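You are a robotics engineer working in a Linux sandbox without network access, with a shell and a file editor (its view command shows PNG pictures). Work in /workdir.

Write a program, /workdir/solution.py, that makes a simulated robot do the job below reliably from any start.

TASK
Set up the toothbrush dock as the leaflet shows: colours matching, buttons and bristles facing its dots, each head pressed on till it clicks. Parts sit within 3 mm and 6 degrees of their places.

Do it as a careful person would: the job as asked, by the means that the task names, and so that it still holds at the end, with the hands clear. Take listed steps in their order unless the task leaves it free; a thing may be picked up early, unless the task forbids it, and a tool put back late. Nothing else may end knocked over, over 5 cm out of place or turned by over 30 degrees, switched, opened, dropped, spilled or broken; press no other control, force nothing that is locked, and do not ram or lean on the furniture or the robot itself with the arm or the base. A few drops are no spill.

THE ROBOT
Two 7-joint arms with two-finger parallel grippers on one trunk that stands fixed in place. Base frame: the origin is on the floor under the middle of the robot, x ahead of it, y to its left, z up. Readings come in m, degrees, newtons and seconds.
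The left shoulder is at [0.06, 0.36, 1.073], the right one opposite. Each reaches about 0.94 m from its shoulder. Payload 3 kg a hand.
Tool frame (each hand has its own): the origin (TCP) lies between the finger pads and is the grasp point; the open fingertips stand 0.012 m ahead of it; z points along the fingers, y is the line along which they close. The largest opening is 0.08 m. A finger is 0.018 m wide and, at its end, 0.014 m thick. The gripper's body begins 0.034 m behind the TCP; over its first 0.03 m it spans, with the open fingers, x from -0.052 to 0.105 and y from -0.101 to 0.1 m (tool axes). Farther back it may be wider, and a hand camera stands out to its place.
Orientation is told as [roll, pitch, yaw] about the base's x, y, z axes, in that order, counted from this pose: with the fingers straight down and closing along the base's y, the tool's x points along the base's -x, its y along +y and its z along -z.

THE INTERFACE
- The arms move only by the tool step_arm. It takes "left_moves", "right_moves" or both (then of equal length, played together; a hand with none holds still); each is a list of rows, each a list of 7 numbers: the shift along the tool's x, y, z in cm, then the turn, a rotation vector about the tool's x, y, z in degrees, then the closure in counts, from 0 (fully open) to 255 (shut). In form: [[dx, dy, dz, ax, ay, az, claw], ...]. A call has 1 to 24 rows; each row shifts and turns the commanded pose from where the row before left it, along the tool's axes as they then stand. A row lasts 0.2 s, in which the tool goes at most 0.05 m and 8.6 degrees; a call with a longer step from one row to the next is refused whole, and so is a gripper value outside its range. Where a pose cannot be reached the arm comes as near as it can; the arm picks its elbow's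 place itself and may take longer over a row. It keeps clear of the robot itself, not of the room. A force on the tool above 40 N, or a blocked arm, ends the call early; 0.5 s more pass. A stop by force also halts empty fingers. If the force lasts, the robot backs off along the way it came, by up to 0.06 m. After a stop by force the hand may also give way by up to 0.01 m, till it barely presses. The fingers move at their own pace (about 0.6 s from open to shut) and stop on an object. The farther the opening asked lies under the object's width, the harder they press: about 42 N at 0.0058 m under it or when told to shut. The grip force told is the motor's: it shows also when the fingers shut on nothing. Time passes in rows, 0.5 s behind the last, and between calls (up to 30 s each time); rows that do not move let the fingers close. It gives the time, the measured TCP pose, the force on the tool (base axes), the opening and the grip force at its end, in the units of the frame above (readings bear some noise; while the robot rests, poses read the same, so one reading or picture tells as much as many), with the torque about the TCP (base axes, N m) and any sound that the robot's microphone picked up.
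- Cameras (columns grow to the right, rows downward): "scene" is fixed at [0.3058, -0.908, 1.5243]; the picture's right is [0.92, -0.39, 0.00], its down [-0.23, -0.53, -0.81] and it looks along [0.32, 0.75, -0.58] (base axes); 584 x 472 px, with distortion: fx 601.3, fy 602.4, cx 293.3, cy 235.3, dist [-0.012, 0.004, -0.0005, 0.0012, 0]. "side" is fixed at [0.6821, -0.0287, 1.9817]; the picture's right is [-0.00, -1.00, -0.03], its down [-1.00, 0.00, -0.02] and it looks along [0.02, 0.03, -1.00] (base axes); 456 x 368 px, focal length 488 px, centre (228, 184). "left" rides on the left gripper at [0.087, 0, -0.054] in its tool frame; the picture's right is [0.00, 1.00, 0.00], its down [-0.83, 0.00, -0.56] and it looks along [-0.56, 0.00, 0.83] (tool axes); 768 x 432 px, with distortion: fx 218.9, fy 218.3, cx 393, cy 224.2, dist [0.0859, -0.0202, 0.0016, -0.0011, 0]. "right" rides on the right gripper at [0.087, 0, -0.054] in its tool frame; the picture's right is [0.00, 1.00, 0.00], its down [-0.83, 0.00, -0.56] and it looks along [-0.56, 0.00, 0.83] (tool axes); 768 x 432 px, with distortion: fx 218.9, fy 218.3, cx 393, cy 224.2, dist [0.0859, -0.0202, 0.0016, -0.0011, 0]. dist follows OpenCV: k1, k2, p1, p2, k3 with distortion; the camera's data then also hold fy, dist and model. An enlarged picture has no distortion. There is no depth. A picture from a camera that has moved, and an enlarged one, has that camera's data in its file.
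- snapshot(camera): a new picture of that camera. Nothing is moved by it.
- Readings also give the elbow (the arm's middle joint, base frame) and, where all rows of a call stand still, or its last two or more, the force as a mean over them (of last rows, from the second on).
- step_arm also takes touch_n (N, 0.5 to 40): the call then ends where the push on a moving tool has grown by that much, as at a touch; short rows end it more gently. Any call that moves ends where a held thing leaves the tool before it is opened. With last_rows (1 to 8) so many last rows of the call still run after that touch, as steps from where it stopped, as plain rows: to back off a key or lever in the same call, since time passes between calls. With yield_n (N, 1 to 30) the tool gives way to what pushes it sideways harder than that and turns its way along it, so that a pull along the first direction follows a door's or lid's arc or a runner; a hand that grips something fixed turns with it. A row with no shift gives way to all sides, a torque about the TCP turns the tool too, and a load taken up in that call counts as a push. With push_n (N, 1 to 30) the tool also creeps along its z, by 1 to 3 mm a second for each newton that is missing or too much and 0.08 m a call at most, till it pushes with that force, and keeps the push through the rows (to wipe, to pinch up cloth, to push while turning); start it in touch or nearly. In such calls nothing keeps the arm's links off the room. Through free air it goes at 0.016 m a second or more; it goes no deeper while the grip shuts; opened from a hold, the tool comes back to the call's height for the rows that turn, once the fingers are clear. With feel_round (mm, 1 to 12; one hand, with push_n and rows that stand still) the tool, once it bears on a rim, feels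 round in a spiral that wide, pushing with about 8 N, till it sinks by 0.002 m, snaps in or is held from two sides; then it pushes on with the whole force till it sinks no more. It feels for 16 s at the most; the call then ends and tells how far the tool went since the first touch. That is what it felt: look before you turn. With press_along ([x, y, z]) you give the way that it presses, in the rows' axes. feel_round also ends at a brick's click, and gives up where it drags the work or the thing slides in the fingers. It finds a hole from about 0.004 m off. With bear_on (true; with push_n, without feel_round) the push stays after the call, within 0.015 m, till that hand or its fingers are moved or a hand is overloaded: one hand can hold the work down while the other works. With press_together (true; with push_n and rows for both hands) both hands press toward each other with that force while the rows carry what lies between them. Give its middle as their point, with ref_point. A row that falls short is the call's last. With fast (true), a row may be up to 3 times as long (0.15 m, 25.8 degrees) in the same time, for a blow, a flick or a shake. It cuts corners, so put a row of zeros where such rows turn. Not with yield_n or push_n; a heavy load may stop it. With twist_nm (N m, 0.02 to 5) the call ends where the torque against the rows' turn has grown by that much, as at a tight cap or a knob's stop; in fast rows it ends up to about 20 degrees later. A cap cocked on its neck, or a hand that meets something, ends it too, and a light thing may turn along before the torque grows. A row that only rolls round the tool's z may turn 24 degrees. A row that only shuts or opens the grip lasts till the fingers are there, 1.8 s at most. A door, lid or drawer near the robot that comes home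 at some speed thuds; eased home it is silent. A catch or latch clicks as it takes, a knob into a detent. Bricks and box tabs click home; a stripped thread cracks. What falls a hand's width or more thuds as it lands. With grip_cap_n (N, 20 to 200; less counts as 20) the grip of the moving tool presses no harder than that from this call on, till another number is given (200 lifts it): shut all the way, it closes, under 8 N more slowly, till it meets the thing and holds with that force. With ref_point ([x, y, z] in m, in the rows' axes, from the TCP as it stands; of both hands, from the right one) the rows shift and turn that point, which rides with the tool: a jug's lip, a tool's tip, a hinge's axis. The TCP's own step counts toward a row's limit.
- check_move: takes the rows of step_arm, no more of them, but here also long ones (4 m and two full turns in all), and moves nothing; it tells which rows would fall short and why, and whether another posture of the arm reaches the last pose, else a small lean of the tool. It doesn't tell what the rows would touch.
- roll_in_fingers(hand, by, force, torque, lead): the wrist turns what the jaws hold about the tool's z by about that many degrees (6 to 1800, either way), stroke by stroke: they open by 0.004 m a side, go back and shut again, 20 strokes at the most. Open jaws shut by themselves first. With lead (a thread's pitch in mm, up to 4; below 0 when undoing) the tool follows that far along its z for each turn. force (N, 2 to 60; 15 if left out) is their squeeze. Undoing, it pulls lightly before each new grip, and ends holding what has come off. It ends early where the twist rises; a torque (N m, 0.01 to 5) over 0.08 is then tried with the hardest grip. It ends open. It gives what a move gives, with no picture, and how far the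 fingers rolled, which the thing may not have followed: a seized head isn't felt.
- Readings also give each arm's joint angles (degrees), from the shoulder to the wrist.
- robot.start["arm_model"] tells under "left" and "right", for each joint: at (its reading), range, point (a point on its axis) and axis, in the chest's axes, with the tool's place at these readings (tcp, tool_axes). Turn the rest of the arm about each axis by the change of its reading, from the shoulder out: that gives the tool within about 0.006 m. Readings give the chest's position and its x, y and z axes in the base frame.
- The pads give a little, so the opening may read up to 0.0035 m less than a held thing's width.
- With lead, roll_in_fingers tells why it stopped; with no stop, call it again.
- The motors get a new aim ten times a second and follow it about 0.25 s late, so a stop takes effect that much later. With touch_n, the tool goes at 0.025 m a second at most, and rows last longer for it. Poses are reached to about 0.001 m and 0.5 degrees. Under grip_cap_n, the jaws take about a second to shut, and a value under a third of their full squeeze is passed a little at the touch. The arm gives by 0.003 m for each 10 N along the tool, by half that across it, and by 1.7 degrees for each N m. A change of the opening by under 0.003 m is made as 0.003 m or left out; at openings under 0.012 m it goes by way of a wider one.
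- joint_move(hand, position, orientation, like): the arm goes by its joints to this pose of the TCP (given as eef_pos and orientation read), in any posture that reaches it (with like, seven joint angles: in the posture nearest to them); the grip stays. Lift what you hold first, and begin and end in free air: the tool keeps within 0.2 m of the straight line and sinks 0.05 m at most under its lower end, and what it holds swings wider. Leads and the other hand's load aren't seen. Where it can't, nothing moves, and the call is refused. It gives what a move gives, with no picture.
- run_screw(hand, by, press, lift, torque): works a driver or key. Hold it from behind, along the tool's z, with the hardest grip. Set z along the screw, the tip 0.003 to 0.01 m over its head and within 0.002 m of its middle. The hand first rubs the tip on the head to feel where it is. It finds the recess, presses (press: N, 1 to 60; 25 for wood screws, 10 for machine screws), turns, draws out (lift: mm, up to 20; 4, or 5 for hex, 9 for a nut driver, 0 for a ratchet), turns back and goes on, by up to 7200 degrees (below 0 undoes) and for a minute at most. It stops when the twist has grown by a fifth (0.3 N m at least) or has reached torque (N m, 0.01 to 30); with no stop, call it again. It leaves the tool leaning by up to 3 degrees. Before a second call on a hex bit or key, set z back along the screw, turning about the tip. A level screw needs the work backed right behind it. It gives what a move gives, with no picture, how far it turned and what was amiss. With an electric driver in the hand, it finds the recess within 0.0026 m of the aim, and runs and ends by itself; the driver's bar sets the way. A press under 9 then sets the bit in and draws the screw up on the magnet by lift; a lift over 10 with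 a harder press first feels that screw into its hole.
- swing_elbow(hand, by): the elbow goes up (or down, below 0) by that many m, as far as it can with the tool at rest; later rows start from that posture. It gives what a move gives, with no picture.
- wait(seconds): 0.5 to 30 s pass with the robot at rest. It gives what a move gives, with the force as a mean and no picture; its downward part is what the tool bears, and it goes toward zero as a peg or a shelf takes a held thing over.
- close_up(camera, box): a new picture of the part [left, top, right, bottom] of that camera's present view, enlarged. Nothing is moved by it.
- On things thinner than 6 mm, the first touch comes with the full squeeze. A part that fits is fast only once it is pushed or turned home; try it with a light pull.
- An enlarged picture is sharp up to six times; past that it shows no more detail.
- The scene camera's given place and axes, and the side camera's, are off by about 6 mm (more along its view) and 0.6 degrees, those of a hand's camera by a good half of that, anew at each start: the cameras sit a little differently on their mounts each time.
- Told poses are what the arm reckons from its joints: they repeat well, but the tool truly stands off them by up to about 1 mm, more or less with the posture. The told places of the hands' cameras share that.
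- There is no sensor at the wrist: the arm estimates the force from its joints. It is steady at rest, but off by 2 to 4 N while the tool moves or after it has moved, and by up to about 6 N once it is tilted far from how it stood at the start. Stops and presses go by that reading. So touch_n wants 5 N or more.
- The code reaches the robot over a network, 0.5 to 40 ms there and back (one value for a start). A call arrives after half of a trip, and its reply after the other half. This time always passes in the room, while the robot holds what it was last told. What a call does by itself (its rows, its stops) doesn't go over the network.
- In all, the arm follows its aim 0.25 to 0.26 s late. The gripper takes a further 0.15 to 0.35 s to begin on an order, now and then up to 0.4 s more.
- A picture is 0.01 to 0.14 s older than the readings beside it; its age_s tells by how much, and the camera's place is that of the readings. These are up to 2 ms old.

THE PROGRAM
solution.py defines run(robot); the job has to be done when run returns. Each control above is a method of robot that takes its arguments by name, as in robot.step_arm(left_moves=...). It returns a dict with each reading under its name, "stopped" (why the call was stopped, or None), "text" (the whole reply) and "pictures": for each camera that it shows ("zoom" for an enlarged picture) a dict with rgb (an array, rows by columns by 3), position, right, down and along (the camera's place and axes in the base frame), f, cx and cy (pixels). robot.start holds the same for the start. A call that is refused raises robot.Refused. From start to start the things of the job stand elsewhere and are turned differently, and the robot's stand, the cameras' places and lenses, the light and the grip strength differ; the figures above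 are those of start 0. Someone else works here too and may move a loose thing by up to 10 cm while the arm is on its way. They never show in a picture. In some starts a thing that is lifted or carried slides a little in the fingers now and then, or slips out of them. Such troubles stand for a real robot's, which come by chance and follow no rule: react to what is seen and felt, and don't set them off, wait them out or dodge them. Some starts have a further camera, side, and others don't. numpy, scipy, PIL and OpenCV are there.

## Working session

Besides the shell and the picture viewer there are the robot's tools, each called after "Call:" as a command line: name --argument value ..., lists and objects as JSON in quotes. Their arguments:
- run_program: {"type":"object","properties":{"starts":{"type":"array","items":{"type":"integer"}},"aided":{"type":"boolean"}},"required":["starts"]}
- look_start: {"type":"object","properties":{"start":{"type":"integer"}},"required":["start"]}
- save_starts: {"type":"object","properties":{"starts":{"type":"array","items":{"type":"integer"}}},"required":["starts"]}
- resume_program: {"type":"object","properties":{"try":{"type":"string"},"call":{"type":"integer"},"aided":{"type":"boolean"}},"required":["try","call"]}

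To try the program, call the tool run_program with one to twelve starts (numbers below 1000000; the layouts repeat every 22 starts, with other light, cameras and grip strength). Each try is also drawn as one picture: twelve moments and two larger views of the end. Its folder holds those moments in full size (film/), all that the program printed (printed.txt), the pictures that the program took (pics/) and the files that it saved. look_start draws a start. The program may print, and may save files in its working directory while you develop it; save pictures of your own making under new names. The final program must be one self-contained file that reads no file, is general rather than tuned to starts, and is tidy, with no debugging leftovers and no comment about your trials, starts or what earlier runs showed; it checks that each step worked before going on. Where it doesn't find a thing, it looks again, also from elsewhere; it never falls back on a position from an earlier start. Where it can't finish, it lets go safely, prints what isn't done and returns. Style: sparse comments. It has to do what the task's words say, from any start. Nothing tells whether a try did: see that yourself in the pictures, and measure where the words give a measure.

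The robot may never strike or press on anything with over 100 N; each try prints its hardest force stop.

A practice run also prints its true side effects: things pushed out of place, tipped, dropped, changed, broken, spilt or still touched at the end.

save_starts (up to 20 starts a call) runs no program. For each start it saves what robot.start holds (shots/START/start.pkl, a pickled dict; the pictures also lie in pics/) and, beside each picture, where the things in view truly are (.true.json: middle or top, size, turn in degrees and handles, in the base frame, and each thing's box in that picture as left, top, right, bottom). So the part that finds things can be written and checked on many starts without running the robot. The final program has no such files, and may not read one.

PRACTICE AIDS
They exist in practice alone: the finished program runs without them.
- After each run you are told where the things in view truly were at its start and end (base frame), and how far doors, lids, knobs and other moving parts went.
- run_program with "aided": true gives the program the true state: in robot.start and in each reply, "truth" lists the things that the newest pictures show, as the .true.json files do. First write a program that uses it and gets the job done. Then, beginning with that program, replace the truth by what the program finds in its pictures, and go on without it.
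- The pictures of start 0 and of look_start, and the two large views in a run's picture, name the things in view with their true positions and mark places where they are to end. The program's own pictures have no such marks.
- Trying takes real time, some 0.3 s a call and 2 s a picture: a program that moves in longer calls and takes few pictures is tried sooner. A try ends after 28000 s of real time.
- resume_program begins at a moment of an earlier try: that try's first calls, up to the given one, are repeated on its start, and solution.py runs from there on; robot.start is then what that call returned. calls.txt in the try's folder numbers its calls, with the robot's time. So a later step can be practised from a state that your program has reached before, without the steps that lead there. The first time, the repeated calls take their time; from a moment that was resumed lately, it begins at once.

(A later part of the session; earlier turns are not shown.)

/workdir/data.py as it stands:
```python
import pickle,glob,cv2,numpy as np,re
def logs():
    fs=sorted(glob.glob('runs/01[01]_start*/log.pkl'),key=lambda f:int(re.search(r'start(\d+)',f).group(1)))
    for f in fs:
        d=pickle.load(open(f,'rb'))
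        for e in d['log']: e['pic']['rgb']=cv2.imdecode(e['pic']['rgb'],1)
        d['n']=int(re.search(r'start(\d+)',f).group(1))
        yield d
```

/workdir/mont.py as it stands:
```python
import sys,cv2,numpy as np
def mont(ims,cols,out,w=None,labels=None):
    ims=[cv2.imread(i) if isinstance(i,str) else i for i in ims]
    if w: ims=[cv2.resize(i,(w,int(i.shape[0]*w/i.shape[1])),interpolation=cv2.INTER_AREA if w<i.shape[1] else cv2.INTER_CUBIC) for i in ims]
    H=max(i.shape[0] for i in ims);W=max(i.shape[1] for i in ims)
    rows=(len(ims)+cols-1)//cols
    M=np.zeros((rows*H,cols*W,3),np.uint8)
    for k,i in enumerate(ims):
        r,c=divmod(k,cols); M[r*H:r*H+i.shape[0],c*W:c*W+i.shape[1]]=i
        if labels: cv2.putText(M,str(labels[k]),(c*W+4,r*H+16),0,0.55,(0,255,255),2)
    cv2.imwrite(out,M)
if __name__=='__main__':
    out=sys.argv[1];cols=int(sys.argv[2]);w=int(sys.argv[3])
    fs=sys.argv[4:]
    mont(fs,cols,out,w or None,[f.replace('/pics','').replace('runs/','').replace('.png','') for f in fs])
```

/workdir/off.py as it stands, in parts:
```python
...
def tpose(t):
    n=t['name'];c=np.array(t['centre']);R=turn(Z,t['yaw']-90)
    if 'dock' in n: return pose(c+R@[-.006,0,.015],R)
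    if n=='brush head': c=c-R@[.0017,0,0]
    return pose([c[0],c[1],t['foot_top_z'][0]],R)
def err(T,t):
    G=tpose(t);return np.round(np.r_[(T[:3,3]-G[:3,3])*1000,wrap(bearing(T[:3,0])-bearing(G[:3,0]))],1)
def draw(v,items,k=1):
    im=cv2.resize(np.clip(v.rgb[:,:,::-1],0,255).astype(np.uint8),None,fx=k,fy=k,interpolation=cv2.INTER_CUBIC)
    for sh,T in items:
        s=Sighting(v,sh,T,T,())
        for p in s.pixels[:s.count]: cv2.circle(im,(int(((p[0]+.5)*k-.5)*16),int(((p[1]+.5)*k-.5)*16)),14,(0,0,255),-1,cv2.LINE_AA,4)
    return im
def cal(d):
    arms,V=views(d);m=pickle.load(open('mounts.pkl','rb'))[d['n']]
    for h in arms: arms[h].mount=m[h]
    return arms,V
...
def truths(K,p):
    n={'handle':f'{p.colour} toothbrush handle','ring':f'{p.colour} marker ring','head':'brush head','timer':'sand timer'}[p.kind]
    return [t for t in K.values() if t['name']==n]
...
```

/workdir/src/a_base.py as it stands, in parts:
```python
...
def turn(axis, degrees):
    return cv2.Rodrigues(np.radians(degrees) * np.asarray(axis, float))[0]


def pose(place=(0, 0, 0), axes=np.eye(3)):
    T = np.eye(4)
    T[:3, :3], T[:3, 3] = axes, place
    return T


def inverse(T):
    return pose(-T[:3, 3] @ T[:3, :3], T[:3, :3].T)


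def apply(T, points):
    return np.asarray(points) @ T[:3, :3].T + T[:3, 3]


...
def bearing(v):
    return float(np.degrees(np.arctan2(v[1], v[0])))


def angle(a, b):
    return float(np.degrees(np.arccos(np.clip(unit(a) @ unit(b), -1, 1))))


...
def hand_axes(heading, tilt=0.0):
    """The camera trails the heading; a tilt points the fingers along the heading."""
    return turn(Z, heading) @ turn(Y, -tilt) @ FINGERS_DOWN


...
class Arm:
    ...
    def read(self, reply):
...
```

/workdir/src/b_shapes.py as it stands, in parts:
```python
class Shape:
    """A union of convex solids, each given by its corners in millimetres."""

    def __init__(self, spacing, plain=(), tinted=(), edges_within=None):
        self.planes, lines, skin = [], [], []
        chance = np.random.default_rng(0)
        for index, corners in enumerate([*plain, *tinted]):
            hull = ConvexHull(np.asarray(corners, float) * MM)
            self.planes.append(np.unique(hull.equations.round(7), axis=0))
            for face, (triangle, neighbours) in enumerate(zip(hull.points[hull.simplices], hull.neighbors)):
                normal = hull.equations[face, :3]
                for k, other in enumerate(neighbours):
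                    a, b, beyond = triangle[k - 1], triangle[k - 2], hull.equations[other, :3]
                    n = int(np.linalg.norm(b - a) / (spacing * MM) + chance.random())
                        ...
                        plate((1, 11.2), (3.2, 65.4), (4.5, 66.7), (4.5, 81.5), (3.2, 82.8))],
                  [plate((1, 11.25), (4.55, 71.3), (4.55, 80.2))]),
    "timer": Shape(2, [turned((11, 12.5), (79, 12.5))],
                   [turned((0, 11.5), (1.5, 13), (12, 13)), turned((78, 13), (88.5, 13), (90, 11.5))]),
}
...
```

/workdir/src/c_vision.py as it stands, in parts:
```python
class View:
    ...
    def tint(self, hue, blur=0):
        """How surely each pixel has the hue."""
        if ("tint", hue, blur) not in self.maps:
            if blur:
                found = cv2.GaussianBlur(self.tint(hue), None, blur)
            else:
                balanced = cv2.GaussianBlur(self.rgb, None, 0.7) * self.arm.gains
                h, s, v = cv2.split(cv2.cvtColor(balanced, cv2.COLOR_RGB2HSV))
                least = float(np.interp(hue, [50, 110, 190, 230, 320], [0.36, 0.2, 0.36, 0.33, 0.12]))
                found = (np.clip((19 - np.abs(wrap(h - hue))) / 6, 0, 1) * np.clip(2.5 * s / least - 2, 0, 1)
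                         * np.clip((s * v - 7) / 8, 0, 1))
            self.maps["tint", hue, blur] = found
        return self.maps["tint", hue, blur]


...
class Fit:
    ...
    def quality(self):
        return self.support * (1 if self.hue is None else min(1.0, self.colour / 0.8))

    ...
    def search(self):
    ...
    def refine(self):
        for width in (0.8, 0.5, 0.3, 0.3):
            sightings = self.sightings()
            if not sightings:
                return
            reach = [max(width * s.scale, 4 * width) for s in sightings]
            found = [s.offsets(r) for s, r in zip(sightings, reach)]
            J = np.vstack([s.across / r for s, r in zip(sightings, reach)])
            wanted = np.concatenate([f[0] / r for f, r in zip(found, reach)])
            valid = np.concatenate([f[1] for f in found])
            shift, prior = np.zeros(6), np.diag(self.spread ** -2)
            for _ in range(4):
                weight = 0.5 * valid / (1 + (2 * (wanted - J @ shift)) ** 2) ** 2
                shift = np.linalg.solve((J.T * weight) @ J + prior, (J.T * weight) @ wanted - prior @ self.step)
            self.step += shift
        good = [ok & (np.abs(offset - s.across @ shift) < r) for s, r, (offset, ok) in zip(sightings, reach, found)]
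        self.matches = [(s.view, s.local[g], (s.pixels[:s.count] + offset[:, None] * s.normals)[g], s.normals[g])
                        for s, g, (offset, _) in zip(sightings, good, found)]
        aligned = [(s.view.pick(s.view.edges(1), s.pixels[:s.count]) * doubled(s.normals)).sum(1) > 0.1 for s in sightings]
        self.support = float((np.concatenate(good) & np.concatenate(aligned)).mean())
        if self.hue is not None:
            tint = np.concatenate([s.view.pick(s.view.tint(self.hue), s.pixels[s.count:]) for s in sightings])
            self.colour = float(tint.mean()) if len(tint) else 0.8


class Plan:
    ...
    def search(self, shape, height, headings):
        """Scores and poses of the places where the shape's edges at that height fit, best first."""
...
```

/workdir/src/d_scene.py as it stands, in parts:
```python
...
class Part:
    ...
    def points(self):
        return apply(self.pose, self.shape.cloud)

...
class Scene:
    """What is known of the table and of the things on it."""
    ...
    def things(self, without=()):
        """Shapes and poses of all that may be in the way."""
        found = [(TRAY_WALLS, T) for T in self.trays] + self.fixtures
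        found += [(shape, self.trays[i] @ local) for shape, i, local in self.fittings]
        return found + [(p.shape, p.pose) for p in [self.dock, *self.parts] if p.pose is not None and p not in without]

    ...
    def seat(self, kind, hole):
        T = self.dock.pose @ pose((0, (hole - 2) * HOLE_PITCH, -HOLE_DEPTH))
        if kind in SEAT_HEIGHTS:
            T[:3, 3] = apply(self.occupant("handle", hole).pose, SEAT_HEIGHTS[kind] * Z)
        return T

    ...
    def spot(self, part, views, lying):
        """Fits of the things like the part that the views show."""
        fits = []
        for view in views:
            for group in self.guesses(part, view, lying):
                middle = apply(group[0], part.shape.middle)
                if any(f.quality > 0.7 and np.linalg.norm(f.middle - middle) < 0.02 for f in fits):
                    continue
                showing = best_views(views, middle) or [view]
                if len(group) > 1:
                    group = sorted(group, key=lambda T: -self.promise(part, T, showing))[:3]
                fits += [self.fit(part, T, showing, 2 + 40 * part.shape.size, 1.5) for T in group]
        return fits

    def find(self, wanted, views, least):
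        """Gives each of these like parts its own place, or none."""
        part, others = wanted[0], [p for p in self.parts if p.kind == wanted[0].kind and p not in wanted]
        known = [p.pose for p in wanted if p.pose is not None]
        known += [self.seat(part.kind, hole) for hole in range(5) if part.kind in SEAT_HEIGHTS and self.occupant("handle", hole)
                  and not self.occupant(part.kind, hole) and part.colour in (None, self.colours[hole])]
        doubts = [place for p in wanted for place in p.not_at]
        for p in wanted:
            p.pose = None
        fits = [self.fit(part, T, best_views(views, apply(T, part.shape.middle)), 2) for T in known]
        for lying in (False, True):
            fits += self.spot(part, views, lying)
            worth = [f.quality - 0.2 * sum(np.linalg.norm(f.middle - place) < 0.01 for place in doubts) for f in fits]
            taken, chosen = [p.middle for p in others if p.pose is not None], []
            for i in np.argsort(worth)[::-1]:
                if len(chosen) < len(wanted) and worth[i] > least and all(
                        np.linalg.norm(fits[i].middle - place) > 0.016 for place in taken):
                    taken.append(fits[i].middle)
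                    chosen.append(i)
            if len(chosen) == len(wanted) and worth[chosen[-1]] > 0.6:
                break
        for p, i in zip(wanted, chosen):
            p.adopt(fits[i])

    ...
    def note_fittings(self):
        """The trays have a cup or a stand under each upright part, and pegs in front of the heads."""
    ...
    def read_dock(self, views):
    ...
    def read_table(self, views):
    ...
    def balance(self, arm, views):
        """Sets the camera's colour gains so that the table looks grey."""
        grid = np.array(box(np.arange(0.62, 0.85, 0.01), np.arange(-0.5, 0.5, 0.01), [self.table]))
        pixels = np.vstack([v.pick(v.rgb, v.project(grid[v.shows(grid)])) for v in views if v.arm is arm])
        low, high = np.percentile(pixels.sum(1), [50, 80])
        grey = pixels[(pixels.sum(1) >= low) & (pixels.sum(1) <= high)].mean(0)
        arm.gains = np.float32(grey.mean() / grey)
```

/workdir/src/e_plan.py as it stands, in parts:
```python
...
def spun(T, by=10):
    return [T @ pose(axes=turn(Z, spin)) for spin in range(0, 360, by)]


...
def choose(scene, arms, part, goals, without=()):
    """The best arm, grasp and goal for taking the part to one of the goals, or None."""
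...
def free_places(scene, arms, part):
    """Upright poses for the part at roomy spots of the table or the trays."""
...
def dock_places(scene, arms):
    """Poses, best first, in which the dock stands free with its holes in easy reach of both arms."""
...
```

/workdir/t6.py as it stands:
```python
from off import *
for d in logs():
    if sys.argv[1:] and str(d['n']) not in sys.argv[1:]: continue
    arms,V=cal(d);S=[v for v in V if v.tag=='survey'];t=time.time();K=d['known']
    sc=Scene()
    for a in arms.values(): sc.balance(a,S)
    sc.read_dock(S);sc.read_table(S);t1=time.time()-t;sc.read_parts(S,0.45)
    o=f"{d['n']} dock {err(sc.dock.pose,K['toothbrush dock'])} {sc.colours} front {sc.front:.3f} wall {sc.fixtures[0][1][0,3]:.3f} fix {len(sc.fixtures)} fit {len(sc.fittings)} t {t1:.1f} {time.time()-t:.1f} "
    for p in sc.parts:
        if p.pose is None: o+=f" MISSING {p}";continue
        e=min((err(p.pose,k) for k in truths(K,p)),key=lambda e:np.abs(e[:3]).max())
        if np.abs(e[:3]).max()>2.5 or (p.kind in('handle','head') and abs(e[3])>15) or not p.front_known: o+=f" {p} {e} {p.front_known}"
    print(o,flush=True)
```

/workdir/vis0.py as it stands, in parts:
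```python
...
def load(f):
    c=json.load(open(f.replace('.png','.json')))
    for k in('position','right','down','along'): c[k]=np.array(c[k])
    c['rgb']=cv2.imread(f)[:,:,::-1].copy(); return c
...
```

```bash
cd /workdir; cat > t7.py <<'E'
from off import *
ims=[]
for d in logs():
    if sys.argv[1:] and str(d['n']) not in sys.argv[1:]: continue
    arms,V=cal(d);S=[v for v in V if v.tag=='survey'];t=time.time();K=d['known']
    sc=Scene()
    for a in arms.values(): sc.balance(a,S)
    sc.read_dock(S);sc.read_table(S)
    print(d['n'],[np.round(T[:3,3],3) for T in sc.trays],[(np.round(T[:3,3],3)) for s,T in sc.fixtures],[a.gains for a in arms.values()])
    for p in (sc.parts[8],sc.parts[12]):
        for f in sorted(sc.spot(p,S,False),key=lambda f:-f.quality)[:9]:
            e=min((err(f.pose,k) for k in truths(K,p)),key=lambda e:np.abs(e[:3]).max())
            print('  ',p,round(f.support,2),round(f.colour,2),e,len(f.views))
    ims+= [draw(S[4],sc.things()),draw(S[1],sc.things())]
mont(ims,2,'pics/m.png',800)
E
python3 t7.py 8 13 17
```

```text
8 [array([ 0.715, -0.341,  0.74 ]), array([0.725, 0.296, 0.74 ])] [array([ 0.867, -0.022,  0.74 ]), array([ 0.918, -0.582,  0.74 ])] [array([0.9895592, 1.0005792, 1.0100724], dtype=float32), array([1.0591277 , 0.99514616, 0.9515208 ], dtype=float32)]
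   head 0.69 0.59 [ 2.9  1.1 -2.2  8.7] 3
   head 0.68 0.59 [ 3.   1.2 -2.2  8.8] 3
   head 0.69 0.56 [ 3.   1.2 -2.2  8.9] 3
   head 0.68 0.54 [ 3.   1.4 -2.   9. ] 3
   head 0.64 0.57 [ 2.8  1.5 -2.3 16.4] 3
   head 0.56 0.64 [ 3.1  0.8 -2.7  1.7] 3
   head 0.64 0.55 [ 2.8  1.5 -2.3 16.5] 3
   head 0.67 0.53 [ 3.3  0.9 -1.9  7.3] 3
   head 0.63 0.55 [ 2.9  1.5 -2.2 16.6] 3
   timer 0.71 0.64 [-0.3  1.   1.1  2. ] 3
   timer 0.7 0.64 [-0.4  1.   1.2  2. ] 3
   timer 0.7 0.64 [-0.4  1.   1.2  2. ] 3
   timer 0.7 0.64 [-0.3  1.   1.2  2. ] 3
   timer 0.0 0.0 [  94.  -792.8   -5.6    2. ] 3
13 [array([ 0.763, -0.389,  0.74 ]), array([0.754, 0.185, 0.74 ])] [array([ 0.918, -0.102,  0.74 ])] [array([0.93264776, 0.9997069 , 1.078178  ], dtype=float32), array([0.9569316, 0.9874833, 1.0612133], dtype=float32)]
   head 0.61 0.6 [-2.4  0.8 -2.7 29.3] 3
   head 0.64 0.57 [ -1.3   0.3  -2.3 -12.8] 3
   head 0.64 0.57 [-2.3  0.6 -0.7 -7.8] 3
   head 0.62 0.59 [-2.5  0.9 -2.6 28.5] 3
   head 0.63 0.56 [ -1.3   0.3  -2.3 -13.3] 3
   head 0.64 0.55 [ -1.3   0.3  -2.3 -12.9] 3
   head 0.64 0.55 [ -1.3   0.3  -2.2 -12.9] 3
   head 0.63 0.55 [-2.4  0.7 -0.9 -6.5] 3
   head 0.63 0.54 [-2.3  0.6 -0.9 -6.4] 3
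   timer 0.66 0.41 [ -0.6   0.1  -0.2 -17. ] 3
   timer 0.67 0.41 [ -0.7   0.   -0.1 -17. ] 3
17 [array([ 0.742, -0.443,  0.74 ]), array([0.788, 0.141, 0.74 ])] [array([ 0.934, -0.151,  0.74 ])] [array([1.0423559 , 0.96851575, 0.99193865], dtype=float32), array([0.94629663, 0.9840105 , 1.0787492 ], dtype=float32)]
   head 0.71 0.5 [ 0.9  0.5 -0.6  7.1] 3
   head 0.71 0.5 [ 0.9  0.5 -0.6  7. ] 3
   head 0.68 0.47 [ 0.8 -0.2  0.2 13.9] 3
   head 0.68 0.47 [ 0.8 -0.2  0.2 13.8] 3
   head 0.68 0.46 [ 0.8 -0.2  0.2 13.6] 3
   head 0.68 0.46 [ 0.8 -0.2  0.2 13.8] 3
   head 0.71 0.43 [ 0.8 -0.2  0.2  0.1] 3
   head 0.71 0.43 [ 0.8 -0.2  0.2 -0.9] 3
   head 0.75 0.4 [ 1.   0.3 -0.2 11.1] 3
   timer 0.71 0.59 [ 0.2  0.1  1.3 -3. ] 2
   timer 0.7 0.59 [ 0.1  0.1  1.3 -3. ] 2
   timer 0.71 0.58 [ 0.2  0.1  1.3 -3. ] 2
```

View /workdir/pics/m.png

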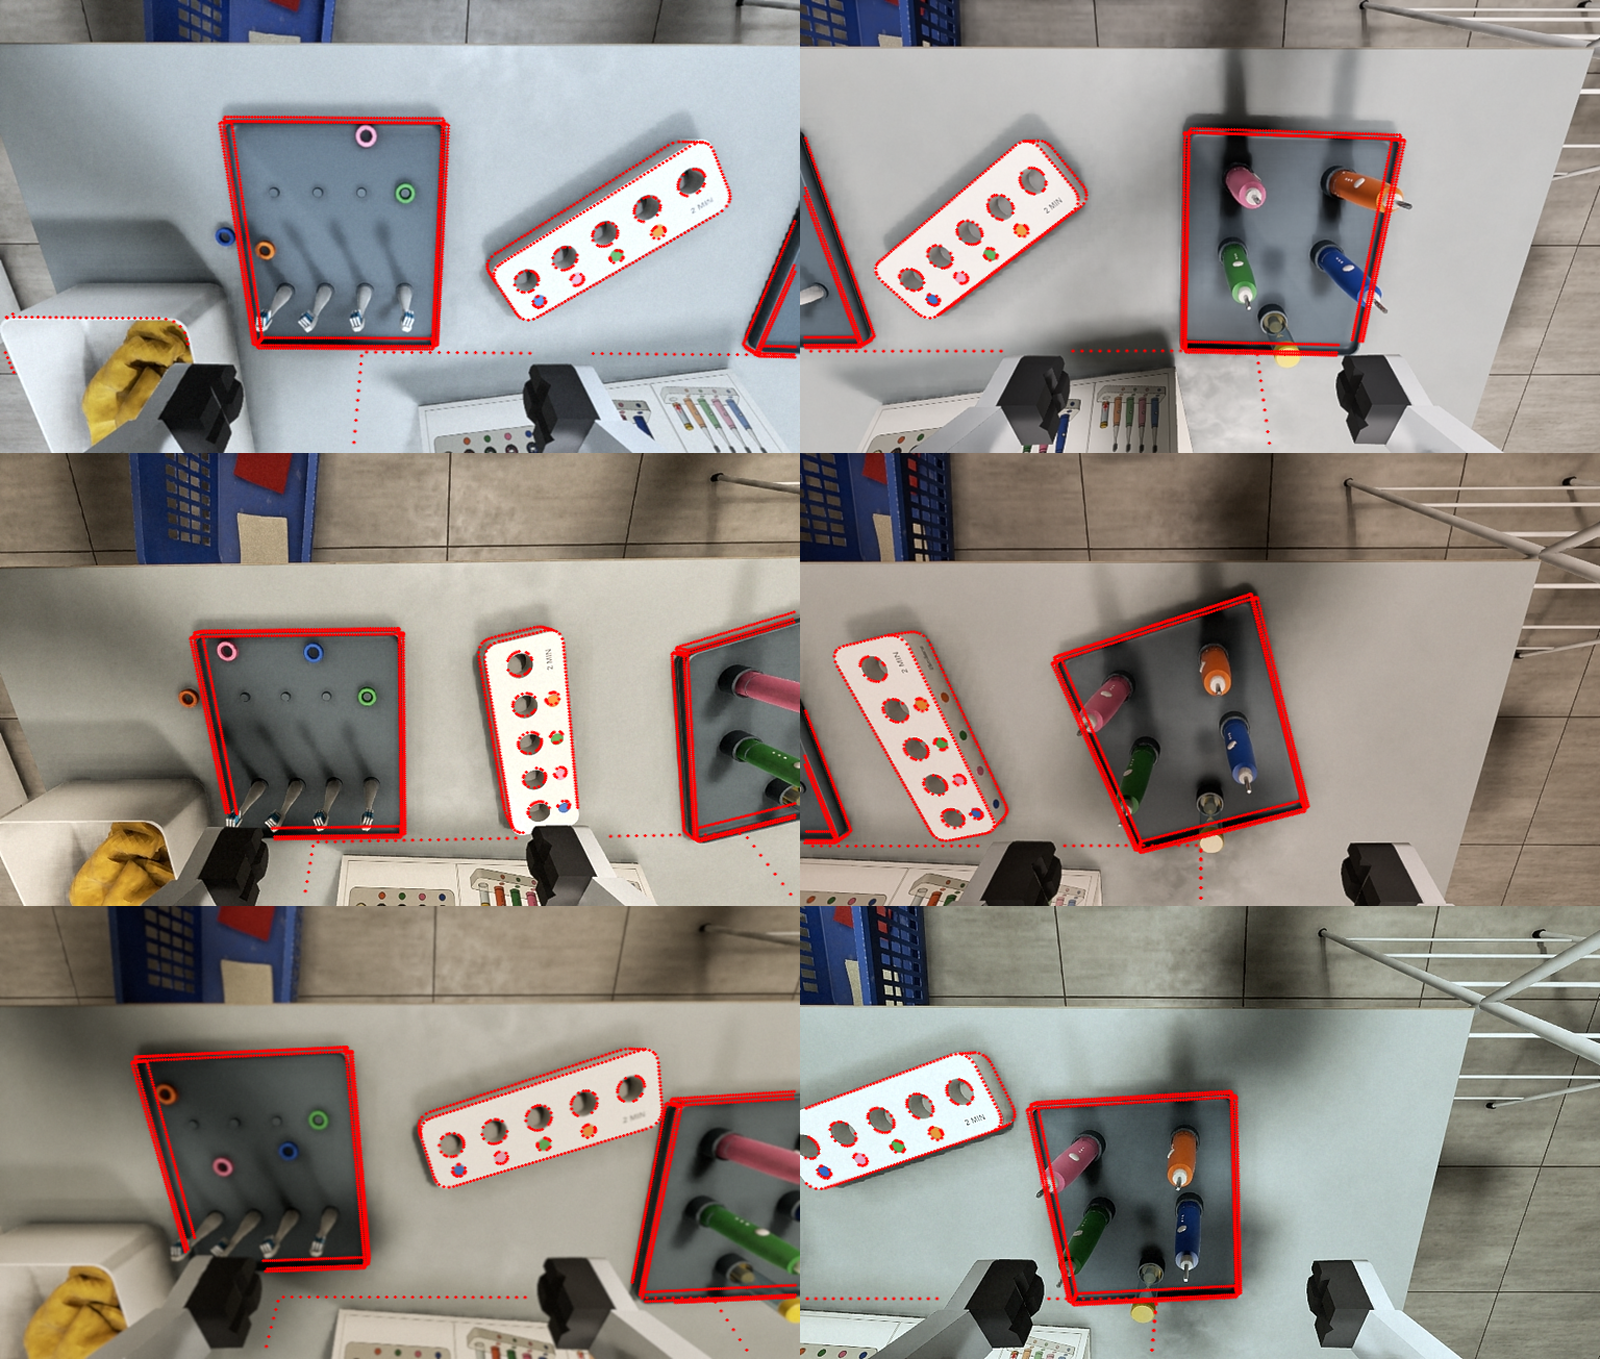

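```bash
cd /workdir; python3 - <<'E'
p='src/b_shapes.py';s=open(p).read()
s=s.replace('''    """A union of convex solids, each given by its corners in millimetres."""

    def __init__(self, spacing, plain=(), tinted=(), edges_within=None):
        self.planes, lines, skin = [], [], []
''','''    """Convex solids, each given by its corners in millimetres. That share of the tinted ones shows their colour."""

    def __init__(self, spacing, plain=(), tinted=(), share=0.7, edges_within=None):
        self.share, self.planes, lines, skin = share, [], [], []
''')
s=s.replace("(4.55, 71.3), (4.55, 80.2))]),","(4.55, 71.3), (4.55, 80.2))], 0.4),")
s=s.replace("(88.5, 13), (90, 11.5))]),","(88.5, 13), (90, 11.5))], 0.4),")
open(p,'w').write(s)
p='src/c_vision.py';s=open(p).read()
s=s.replace("self.colour / 0.8","self.colour / self.shape.share").replace("if len(tint) else 0.8","if len(tint) else self.shape.share")
s=s.replace("np.interp(hue, [50, 110, 190, 230, 320], [0.36, 0.2, 0.36, 0.33, 0.12])","np.interp(hue, [22, 45, 110, 190, 230, 320], [0.36, 0.25, 0.2, 0.36, 0.33, 0.12])")
open(p,'w').write(s)
p='src/d_scene.py';s=open(p).read()
s=s.replace("f.quality > 0.7 and","f.quality > 0.62 and").replace("worth[chosen[-1]] > 0.6:","worth[chosen[-1]] > 0.56:")
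open(p,'w').write(s)
E
(python3 t6.py 0 1 2 3 4 5 > /tmp/a.txt & python3 t6.py 8 9 13 15 17 19 > /tmp/b.txt; wait); cat /tmp/a.txt /tmp/b.txt
```

```text
0 dock [-0.   1.  -0.3 -0.2] ['blue', 'pink', 'green', 'orange'] front 0.564 wall 0.938 fix 2 fit 13 t 7.0 26.6 
1 dock [0.7 0.4 0.1 0.4] ['blue', 'pink', 'green', 'orange'] front 0.514 wall 0.880 fix 2 fit 13 t 9.5 23.1 
2 dock [-0.2 -0.3 -0.5 -0.2] ['blue', 'pink', 'green', 'orange'] front 0.564 wall 0.921 fix 2 fit 13 t 9.1 25.0 
3 dock [-0.2 -1.1  0.2  0.1] ['blue', 'pink', 'green', 'orange'] front 0.514 wall 0.879 fix 2 fit 13 t 9.7 20.3 
4 dock [ 1.  -0.5 -0.2  0.1] ['blue', 'pink', 'green', 'orange'] front 0.564 wall 0.919 fix 2 fit 13 t 9.3 22.6 
5 dock [-0.7  0.5 -0.3  0.2] ['blue', 'pink', 'green', 'orange'] front 0.564 wall 0.916 fix 2 fit 13 t 8.6 25.4 
8 dock [ 0.2  0.4 -0.3 -0.2] ['blue', 'pink', 'green', 'orange'] front 0.514 wall 0.867 fix 2 fit 13 t 9.4 40.6  orange ring [ 3.   0.1 -0.7 41. ] True head [ 3.5  0.4 -2.3 -4. ] True head [ 3.   1.2 -2.2  8.9] True head [ 2.1  2.7 -1.9 16.7] True
9 dock [-0.8  0.3 -0.4 -0.3] ['blue', 'pink', 'green', 'orange'] front 0.514 wall 0.897 fix 2 fit 13 t 9.0 21.1 
13 dock [-1.4  1.3 -0.2 -0.5] ['blue', 'pink', 'green', 'orange'] front 0.564 wall 0.918 fix 1 fit 13 t 8.9 25.0  orange ring [-2.6  3.7  0.2 68. ] True head [-3.7  1.6 -2.2 27.8] True head [-3.1  1.  -2.1 14. ] True
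15 dock [-0.1  0.3 -0.5  0. ] ['blue', 'pink', 'green', 'orange'] front 0.564 wall 0.909 fix 2 fit 13 t 10.0 24.8  head [-0.1 -1.  -0.8 15.4] True
17 dock [ 0.4 -0.2 -0.4  0.2] ['blue', 'pink', 'green', 'orange'] front 0.564 wall 0.934 fix 1 fit 13 t 8.9 22.2 
19 dock [-0.8 -0.8 -0.7 -0.1] ['blue', 'pink', 'green', 'orange'] front 0.562 wall 0.906 fix 2 fit 13 t 9.2 15.5  pink ring [-3.  -0.6  1.  68. ] True
```

```bash
cd /workdir; cat > t8.py <<'E'
from off import *
class MA(Arm):
    def __init__(s,n):
        s.name=n;s.side=1 if n=='left' else -1;s.shoulder=np.array([.06,.36*s.side,1.073]);s.load=s.held=None
        s.rest=s.aim=s.pose=pose((0.48,0.4*s.side,1.08),hand_axes(0))
def known(n):
    K={}
    for f in glob.glob(f'shots/{n}/pics/*.true.json'):
        for t in json.load(open(f))['things']: K[t['name']+(str(round(t['centre'][1],2)) if t['name']=='brush head' else '')]=t
    for d in DS:
        if d['n']==n: K.update(d['known'])
    return K
DS=[dict(n=int(re.search(r'start(\d+)',f).group(1)),known=pickle.load(open(f,'rb'))['known']) for f in glob.glob('runs/01[01]_start*/log.pkl')]
def desc(c):
    if c is None: return 'NONE'
    G=c.grasp;T=c.start@G;P=c.goal@G
    return f"{c.arm.name[0]}{c.cost:.1f}(t{angle(G[:3,2],-Z):.0f})"
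for n in map(int,sys.argv[1:]):
    K=known(n);sc=Scene();arms=[MA('left'),MA('right')];t=time.time()
    sc.dock.pose=tpose(K['toothbrush dock']);sc.colours=list(HUES)
    used=[]
    for p in sc.parts:
        c=[k for k in truths(K,p) if not any(k is u for u in used)]
        if c: p.pose=tpose(c[0]);used.append(c[0]);p.front_known=True
    H=np.array([p.pose[:3,3] for p in sc.parts if p.kind=='head' and p.pose is not None])
    if 'brush head tray' in K: HT=tpose(K['brush head tray'])@pose(axes=turn(Z,180))
    else:
        H=H[np.argsort(H[:,1])];R=turn(Z,bearing(H[-1]-H[0])-90);HT=pose([*(H.mean(0)-R@[.058,0,0])[:2],.74],R)
    sc.trays=[HT,tpose(K['handle tray'])@pose(axes=turn(Z,180))]
    sc.front=.514 if sc.trays[1][0,3]<.745 else .564
    dep=np.concatenate([apply(T,TRAY_RIM.cloud)[:,0] for T in sc.trays]+[sc.dock.points[:,0]])
    sc.fixtures=[(LEAFLET,pose((dep.max()+.005,np.mean([T[1,3] for T in sc.trays]),.74))),(TUB,pose((sc.front+.4,HT[1,3]-.24,.74)))]
    sc.note_fittings()
    P=dock_places(sc,arms);c=choose(sc,arms,sc.dock,P[:1]);o=f"{n} dock {np.round(P[0][:2,3],2)} {bearing(P[0][:3,0]):.0f} {desc(c)} |"
    sc.dock.pose=P[0]
    for kind,hole in [("handle",k) for k in range(4)]+[("ring",k) for k in (3,2,1,0)]+[("head",k) for k in (3,2,1,0)]+[("timer",4)]:
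        ps=[p for p in sc.parts if p.kind==kind and p.hole is None and p.pose is not None and (p.colour is None or p.colour==sc.colours[hole])]
        if not ps: o+=' ?';continue
        p=min(ps,key=lambda p:-p.pose[1,3]);S=sc.seat(kind,hole);goals=spun(S) if kind in('ring','timer') else [S]
        c=choose(sc,arms,p,goals);o+=f" {kind[:2]}{hole}:"+desc(c)
        if c is None:
            for b in sorted([q for q in sc.parts if q.hole is None and q is not p],key=lambda q:np.linalg.norm(q.middle-p.middle))[:3]:
                c=choose(sc,arms,p,goals,[b]);o+=f"[without {b}: {desc(c)}]"
                if c: c2=choose(sc,arms,b,free_places(sc,arms,b));o+=f"[stage {desc(c2)} {np.round(c2.goal[:2,3],2)}]";break
        p.pose=S;p.hole=hole
    print(o,f"{time.time()-t:.0f}s",flush=True)
E
(python3 t8.py 0 1 2 3 4 5 6 7 8 9 > /tmp/a.txt 2>&1 & python3 t8.py 10 11 12 13 14 15 16 17 18 19 > /tmp/b.txt 2>&1; wait); cat /tmp/a.txt /tmp/b.txt
```

```text
0 dock [0.67 0.02] 0 l2.1(t12) | ha0:l2.3(t0) ha1:l3.4(t0) ha2:l2.0(t12) ha3:l2.9(t12) ri3:r2.0(t0) ri2:r2.5(t0) ri1:r5.3(t0) ri0:r2.2(t0) he3:r2.0(t0) he2:r1.6(t0) he1:r1.0(t0) he0:r1.0(t0) ti4:l1.7(t15) 5s
1 dock [ 0.66 -0.11] -45 r0.8(t0) | ha0:l2.5(t0) ha1:r3.7(t12) ha2:r3.1(t12) ha3:l4.5(t12) ri3:r4.5(t12) ri2:r2.7(t0) ri1:r2.4(t12) ri0:r4.2(t12) he3:r0.9(t0) he2:r1.1(t0) he1:r0.7(t0) he0:r0.7(t0) ti4:l1.8(t15) 7s
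2 dock [0.67 0.02] 0 r1.7(t12) | ha0:l2.2(t0) ha1:l3.2(t12) ha2:l2.0(t12) ha3:l2.9(t12) ri3:r2.8(t0) ri2:r2.5(t0) ri1:r4.8(t0) ri0:r3.7(t12) he3:r2.1(t0) he2:r1.4(t0) he1:r1.1(t0) he0:r1.0(t0) ti4:l1.7(t15) 6s
3 dock [0.65 0.02] 0 l0.8(t0) | ha0:l2.3(t0) ha1:l3.4(t12) ha2:l1.8(t12) ha3:l3.7(t12) ri3:r1.5(t0) ri2:r2.5(t0) ri1:NONE[without blue ring: NONE][without head: r1.6(t0)][stage r1.8(t12) [ 0.59 -0.21]] ri0:r4.0(t12) he3:r1.1(t0) he2:r1.0(t0) he1:r0.8(t0) he0:r0.9(t0) ti4:l1.6(t15) 8s
4 dock [ 0.65 -0.03] 0 r1.1(t0) | ha0:l2.6(t0) ha1:l3.5(t12) ha2:l2.2(t12) ha3:l3.4(t12) ri3:r1.4(t0) ri2:r2.7(t0) ri1:r1.3(t0) ri0:r8.3(t24) he3:r1.1(t0) he2:r1.0(t0) he1:r0.8(t0) he0:r0.9(t0) ti4:l1.7(t15) 5s
5 dock [0.66 0.04] 0 l1.4(t0) | ha0:l2.3(t0) ha1:l3.4(t12) ha2:l2.1(t12) ha3:l2.9(t12) ri3:r3.8(t12) ri2:r2.6(t0) ri1:r1.4(t0) ri0:r2.7(t0) he3:r1.1(t0) he2:r1.2(t0) he1:r0.8(t0) he0:r0.9(t0) ti4:l1.7(t15) 5s
6 dock [ 0.62 -0.01] 0 l1.1(t0) | ha0:l2.2(t0) ha1:l3.4(t0) ha2:l1.5(t12) ha3:l2.8(t12) ri3:r1.4(t0) ri2:r2.6(t0) ri1:r2.2(t0) ri0:r1.3(t0) he3:r1.1(t0) he2:r1.2(t0) he1:r0.8(t0) he0:r0.9(t0) ti4:l1.6(t15) 4s
Traceback (most recent call last):
  File "/workdir/t8.py", line 29, in <module>
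    sc.trays=[HT,tpose(K['handle tray'])@pose(axes=turn(Z,180))]
                       ~^^^^^^^^^^^^^^^
KeyError: 'handle tray'
10 dock [0.62 0.05] 0 r0.8(t0) | ha0:l2.3(t0) ha1:l3.3(t12) ha2:l2.0(t12) ha3:l2.9(t12) ri3:r2.5(t0) ri2:r2.5(t0) ri1:r4.2(t12) ri0:r3.1(t0) he3:r1.1(t0) he2:r1.2(t0) he1:r0.8(t0) he0:r0.9(t0) ti4:l1.7(t15) 6s
11 dock [ 0.66 -0.08] -30 r0.8(t0) | ha0:l2.5(t0) ha1:l3.7(t0) ha2:l3.1(t0) ha3:l4.7(t0) ri3:r1.3(t0) ri2:r2.5(t0) ri1:r2.3(t0) ri0:r4.9(t0) he3:r1.0(t0) he2:r1.0(t0) he1:r0.8(t0) he0:r0.8(t0) ti4:l1.7(t15) 6s
12 dock [0.67 0.02] 0 r1.3(t0) | ha0:l2.3(t0) ha1:l3.4(t12) ha2:l1.9(t12) ha3:l3.0(t12) ri3:r1.6(t0) ri2:r2.5(t0) ri1:r5.3(t12) ri0:r3.4(t0) he3:r1.8(t0) he2:r1.3(t0) he1:r1.0(t0) he0:r1.0(t0) ti4:l1.7(t15) 6s
13 dock [ 0.68 -0.09] -30 r1.1(t0) | ha0:l2.8(t12) ha1:r3.8(t12) ha2:l3.7(t0) ha3:l4.8(t0) ri3:r1.8(t0) ri2:r2.5(t0) ri1:NONE[without blue ring: NONE][without head: NONE][without head: NONE] ri0:r1.3(t0) he3:r1.2(t12) he2:r1.3(t0) he1:r1.0(t0) he0:r1.1(t12) ti4:l1.7(t15) 6s
14 dock [ 0.69 -0.05] -30 r0.8(t0) | ha0:l2.6(t0) ha1:l3.7(t0) ha2:l3.1(t0) ha3:l4.1(t0) ri3:r2.4(t0) ri2:r2.4(t0) ri1:r2.4(t0) ri0:r1.3(t0) he3:r1.0(t0) he2:r1.1(t0) he1:r0.8(t0) he0:r0.8(t0) ti4:l1.7(t15) 5s
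15 dock [0.66 0.01] 0 l0.9(t0) | ha0:l2.3(t0) ha1:l3.5(t0) ha2:l1.8(t12) ha3:l3.2(t12) ri3:r3.2(t0) ri2:r2.5(t0) ri1:r1.6(t0) ri0:r5.9(t12) he3:r2.1(t0) he2:r1.4(t0) he1:r1.1(t0) he0:r1.0(t0) ti4:l1.7(t15) 5s
Traceback (most recent call last):
  File "/workdir/t8.py", line 29, in <module>
    sc.trays=[HT,tpose(K['handle tray'])@pose(axes=turn(Z,180))]
                       ~^^^^^^^^^^^^^^^
KeyError: 'handle tray'
```

```bash
cd /workdir; python3 - <<'E'
s=open('t8.py').read()
s=s.replace("    sc.trays=[HT,tpose(K['handle tray'])@pose(axes=turn(Z,180))]\n","""    if 'handle tray' in K: LT=tpose(K['handle tray'])@pose(axes=turn(Z,180))
    else:
        Q=np.array([p.pose[:3,3] for p in sc.parts if p.kind in('handle','timer')]);LT=pose([*Q.mean(0)[:2],.74],turn(Z,bearing(Q[0]-Q[3])+12))
    sc.trays=[HT,LT]
    print(n,'brush head tray' in K,[np.round(apply(inverse(HT),p.middle)[:2]*1000).astype(int).tolist() for p in sc.parts if p.kind=='ring' and p.pose is not None],np.round(apply(inverse(HT),H.mean(0))*1000))
""")
open('t8.py','w').write(s)
E
(python3 t8.py 0 1 2 3 4 5 6 7 8 9 > /tmp/a.txt 2>&1 & python3 t8.py 10 11 12 13 14 15 16 17 18 19 > /tmp/b.txt 2>&1; wait); cat /tmp/a.txt /tmp/b.txt | grep -v "^\([0-6]\|1[0-5]\) dock"
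```

```text
0 True [[-41, -4], [-18, -144], [-60, 72], [-115, -65]] [60. -0.  9.]
1 True [[-6, -97], [-10, 21], [-60, 73], [1, -36]] [60. -0.  9.]
2 True [[7, 0], [-16, -140], [-60, 72], [-120, -47]] [60.  0.  9.]
3 True [[-1, -19], [6, -84], [-60, 72], [-49, -153]] [59. -1.  9.]
4 True [[-3, -81], [-96, -48], [-61, 71], [-20, 14]] [60.  0.  9.]
5 True [[-82, -78], [-91, -16], [-60, 72], [8, -37]] [60. -0.  9.]
6 True [[-87, -33], [-62, -135], [-60, 72], [-23, -42]] [60. -0.  9.]
7 True [[9, -131], [-2, -18], [-60, 72], [-94, 18]] [60. -0.  9.]
7 dock [ 0.61 -0.05] 0 r0.9(t0) | ha0:l2.3(t0) ha1:l3.5(t0) ha2:l1.3(t12) ha3:l3.0(t12) ri3:r1.3(t0) ri2:r2.4(t0) ri1:r3.1(t12) ri0:r4.9(t12) he3:r1.1(t0) he2:r1.2(t0) he1:r0.8(t0) he0:r0.8(t0) ti4:l1.7(t15) 5s
8 True [[-8, -136], [-119, 31], [-60, 72], [6, -89]] [60. -0.  9.]
8 dock [0.62 0.  ] 0 r0.6(t0) | ha0:l2.3(t0) ha1:l3.4(t12) ha2:l1.5(t12) ha3:l2.9(t12) ri3:NONE[without blue ring: NONE][without head: r1.7(t0)][stage r1.3(t12) [ 0.59 -0.19]] ri2:r2.4(t0) ri1:r2.6(t0) ri0:r3.8(t0) he3:r1.1(t0) he2:r1.2(t0) he1:r0.8(t0) he0:r0.8(t0) ti4:l1.6(t15) 8s
9 True [[-45, -83], [17, -94], [-60, 73], [-19, -5]] [60.  0.  9.]
9 dock [ 0.6  -0.09] 0 r0.9(t0) | ha0:l2.6(t12) ha1:l3.5(t12) ha2:l1.2(t12) ha3:l2.6(t12) ri3:r1.3(t0) ri2:r2.7(t0) ri1:r5.6(t12) ri0:r3.9(t0) he3:r1.0(t0) he2:r1.0(t0) he1:r0.8(t0) he0:r0.8(t0) ti4:l1.7(t15) 6s
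10 True [[-120, 34], [-1, -70], [-60, 72], [-109, -7]] [60. -0.  9.]
11 True [[-12, -91], [-30, -154], [-60, 72], [-21, -36]] [60.  0.  9.]
12 True [[-57, 7], [3, -28], [-60, 72], [-112, -60]] [60.  0.  9.]
13 True [[-112, 14], [-115, -82], [-60, 72], [-59, -141]] [60. -0.  9.]
14 False [[-85, -19], [29, -154], [-62, 71], [-86, -84]] [58.  0.  9.]
15 True [[-22, -128], [-102, -144], [-60, 72], [-120, -41]] [60.  0.  9.]
16 True [[-102, -29], [-18, -22], [-60, 71], [10, 31]] [60.  0.  9.]
16 dock [ 0.66 -0.01] 0 r2.2(t12) | ha0:l2.4(t0) ha1:l3.4(t12) ha2:l1.7(t12) ha3:l2.9(t12) ri3:r3.4(t12) ri2:r2.7(t0) ri1:r1.4(t0) ri0:r1.4(t0) he3:r1.5(t12) he2:r1.6(t0) he1:r1.2(t12) he0:r1.2(t12) ti4:l1.7(t15) 5s
17 True [[-25, 33], [-9, -48], [-61, 71], [-95, -93]] [60. -0.  9.]
17 dock [ 0.68 -0.11] -45 r0.6(t0) | ha0:l3.0(t12) ha1:r4.1(t12) ha2:r5.9(t25) ha3:l5.2(t12) ri3:r2.4(t0) ri2:r2.7(t0) ri1:r2.4(t12) ri0:r1.4(t0) he3:r0.8(t0) he2:r1.1(t0) he1:r0.8(t0) he0:r0.8(t0) ti4:l4.5(t28) 5s
18 True [[4, 24], [-59, -23], [-61, 72], [-113, -1]] [60.  1.  9.]
18 dock [0.66 0.01] 0 r0.9(t0) | ha0:l2.3(t0) ha1:l3.4(t12) ha2:l1.8(t12) ha3:l3.2(t12) ri3:r1.5(t0) ri2:r2.5(t0) ri1:r2.7(t0) ri0:r5.2(t24) he3:r1.1(t0) he2:r1.2(t0) he1:r0.8(t0) he0:r0.9(t0) ti4:l1.7(t15) 5s
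19 True [[-10, -99], [96, -80], [-60, 72], [-23, -41]] [60.  1.  9.]
19 dock [0.67 0.02] 0 l1.0(t0) | ha0:l2.3(t0) ha1:l3.4(t12) ha2:l1.9(t12) ha3:l3.0(t12) ri3:r1.4(t0) ri2:r2.5(t0) ri1:NONE[without head: r8.2(t0)][stage r1.5(t0) [ 0.66 -0.29]] ri0:r5.6(t12) he3:r1.2(t0) he2:r1.2(t0) he1:r0.8(t0) he0:r0.9(t0) ti4:l1.7(t15) 6s
```

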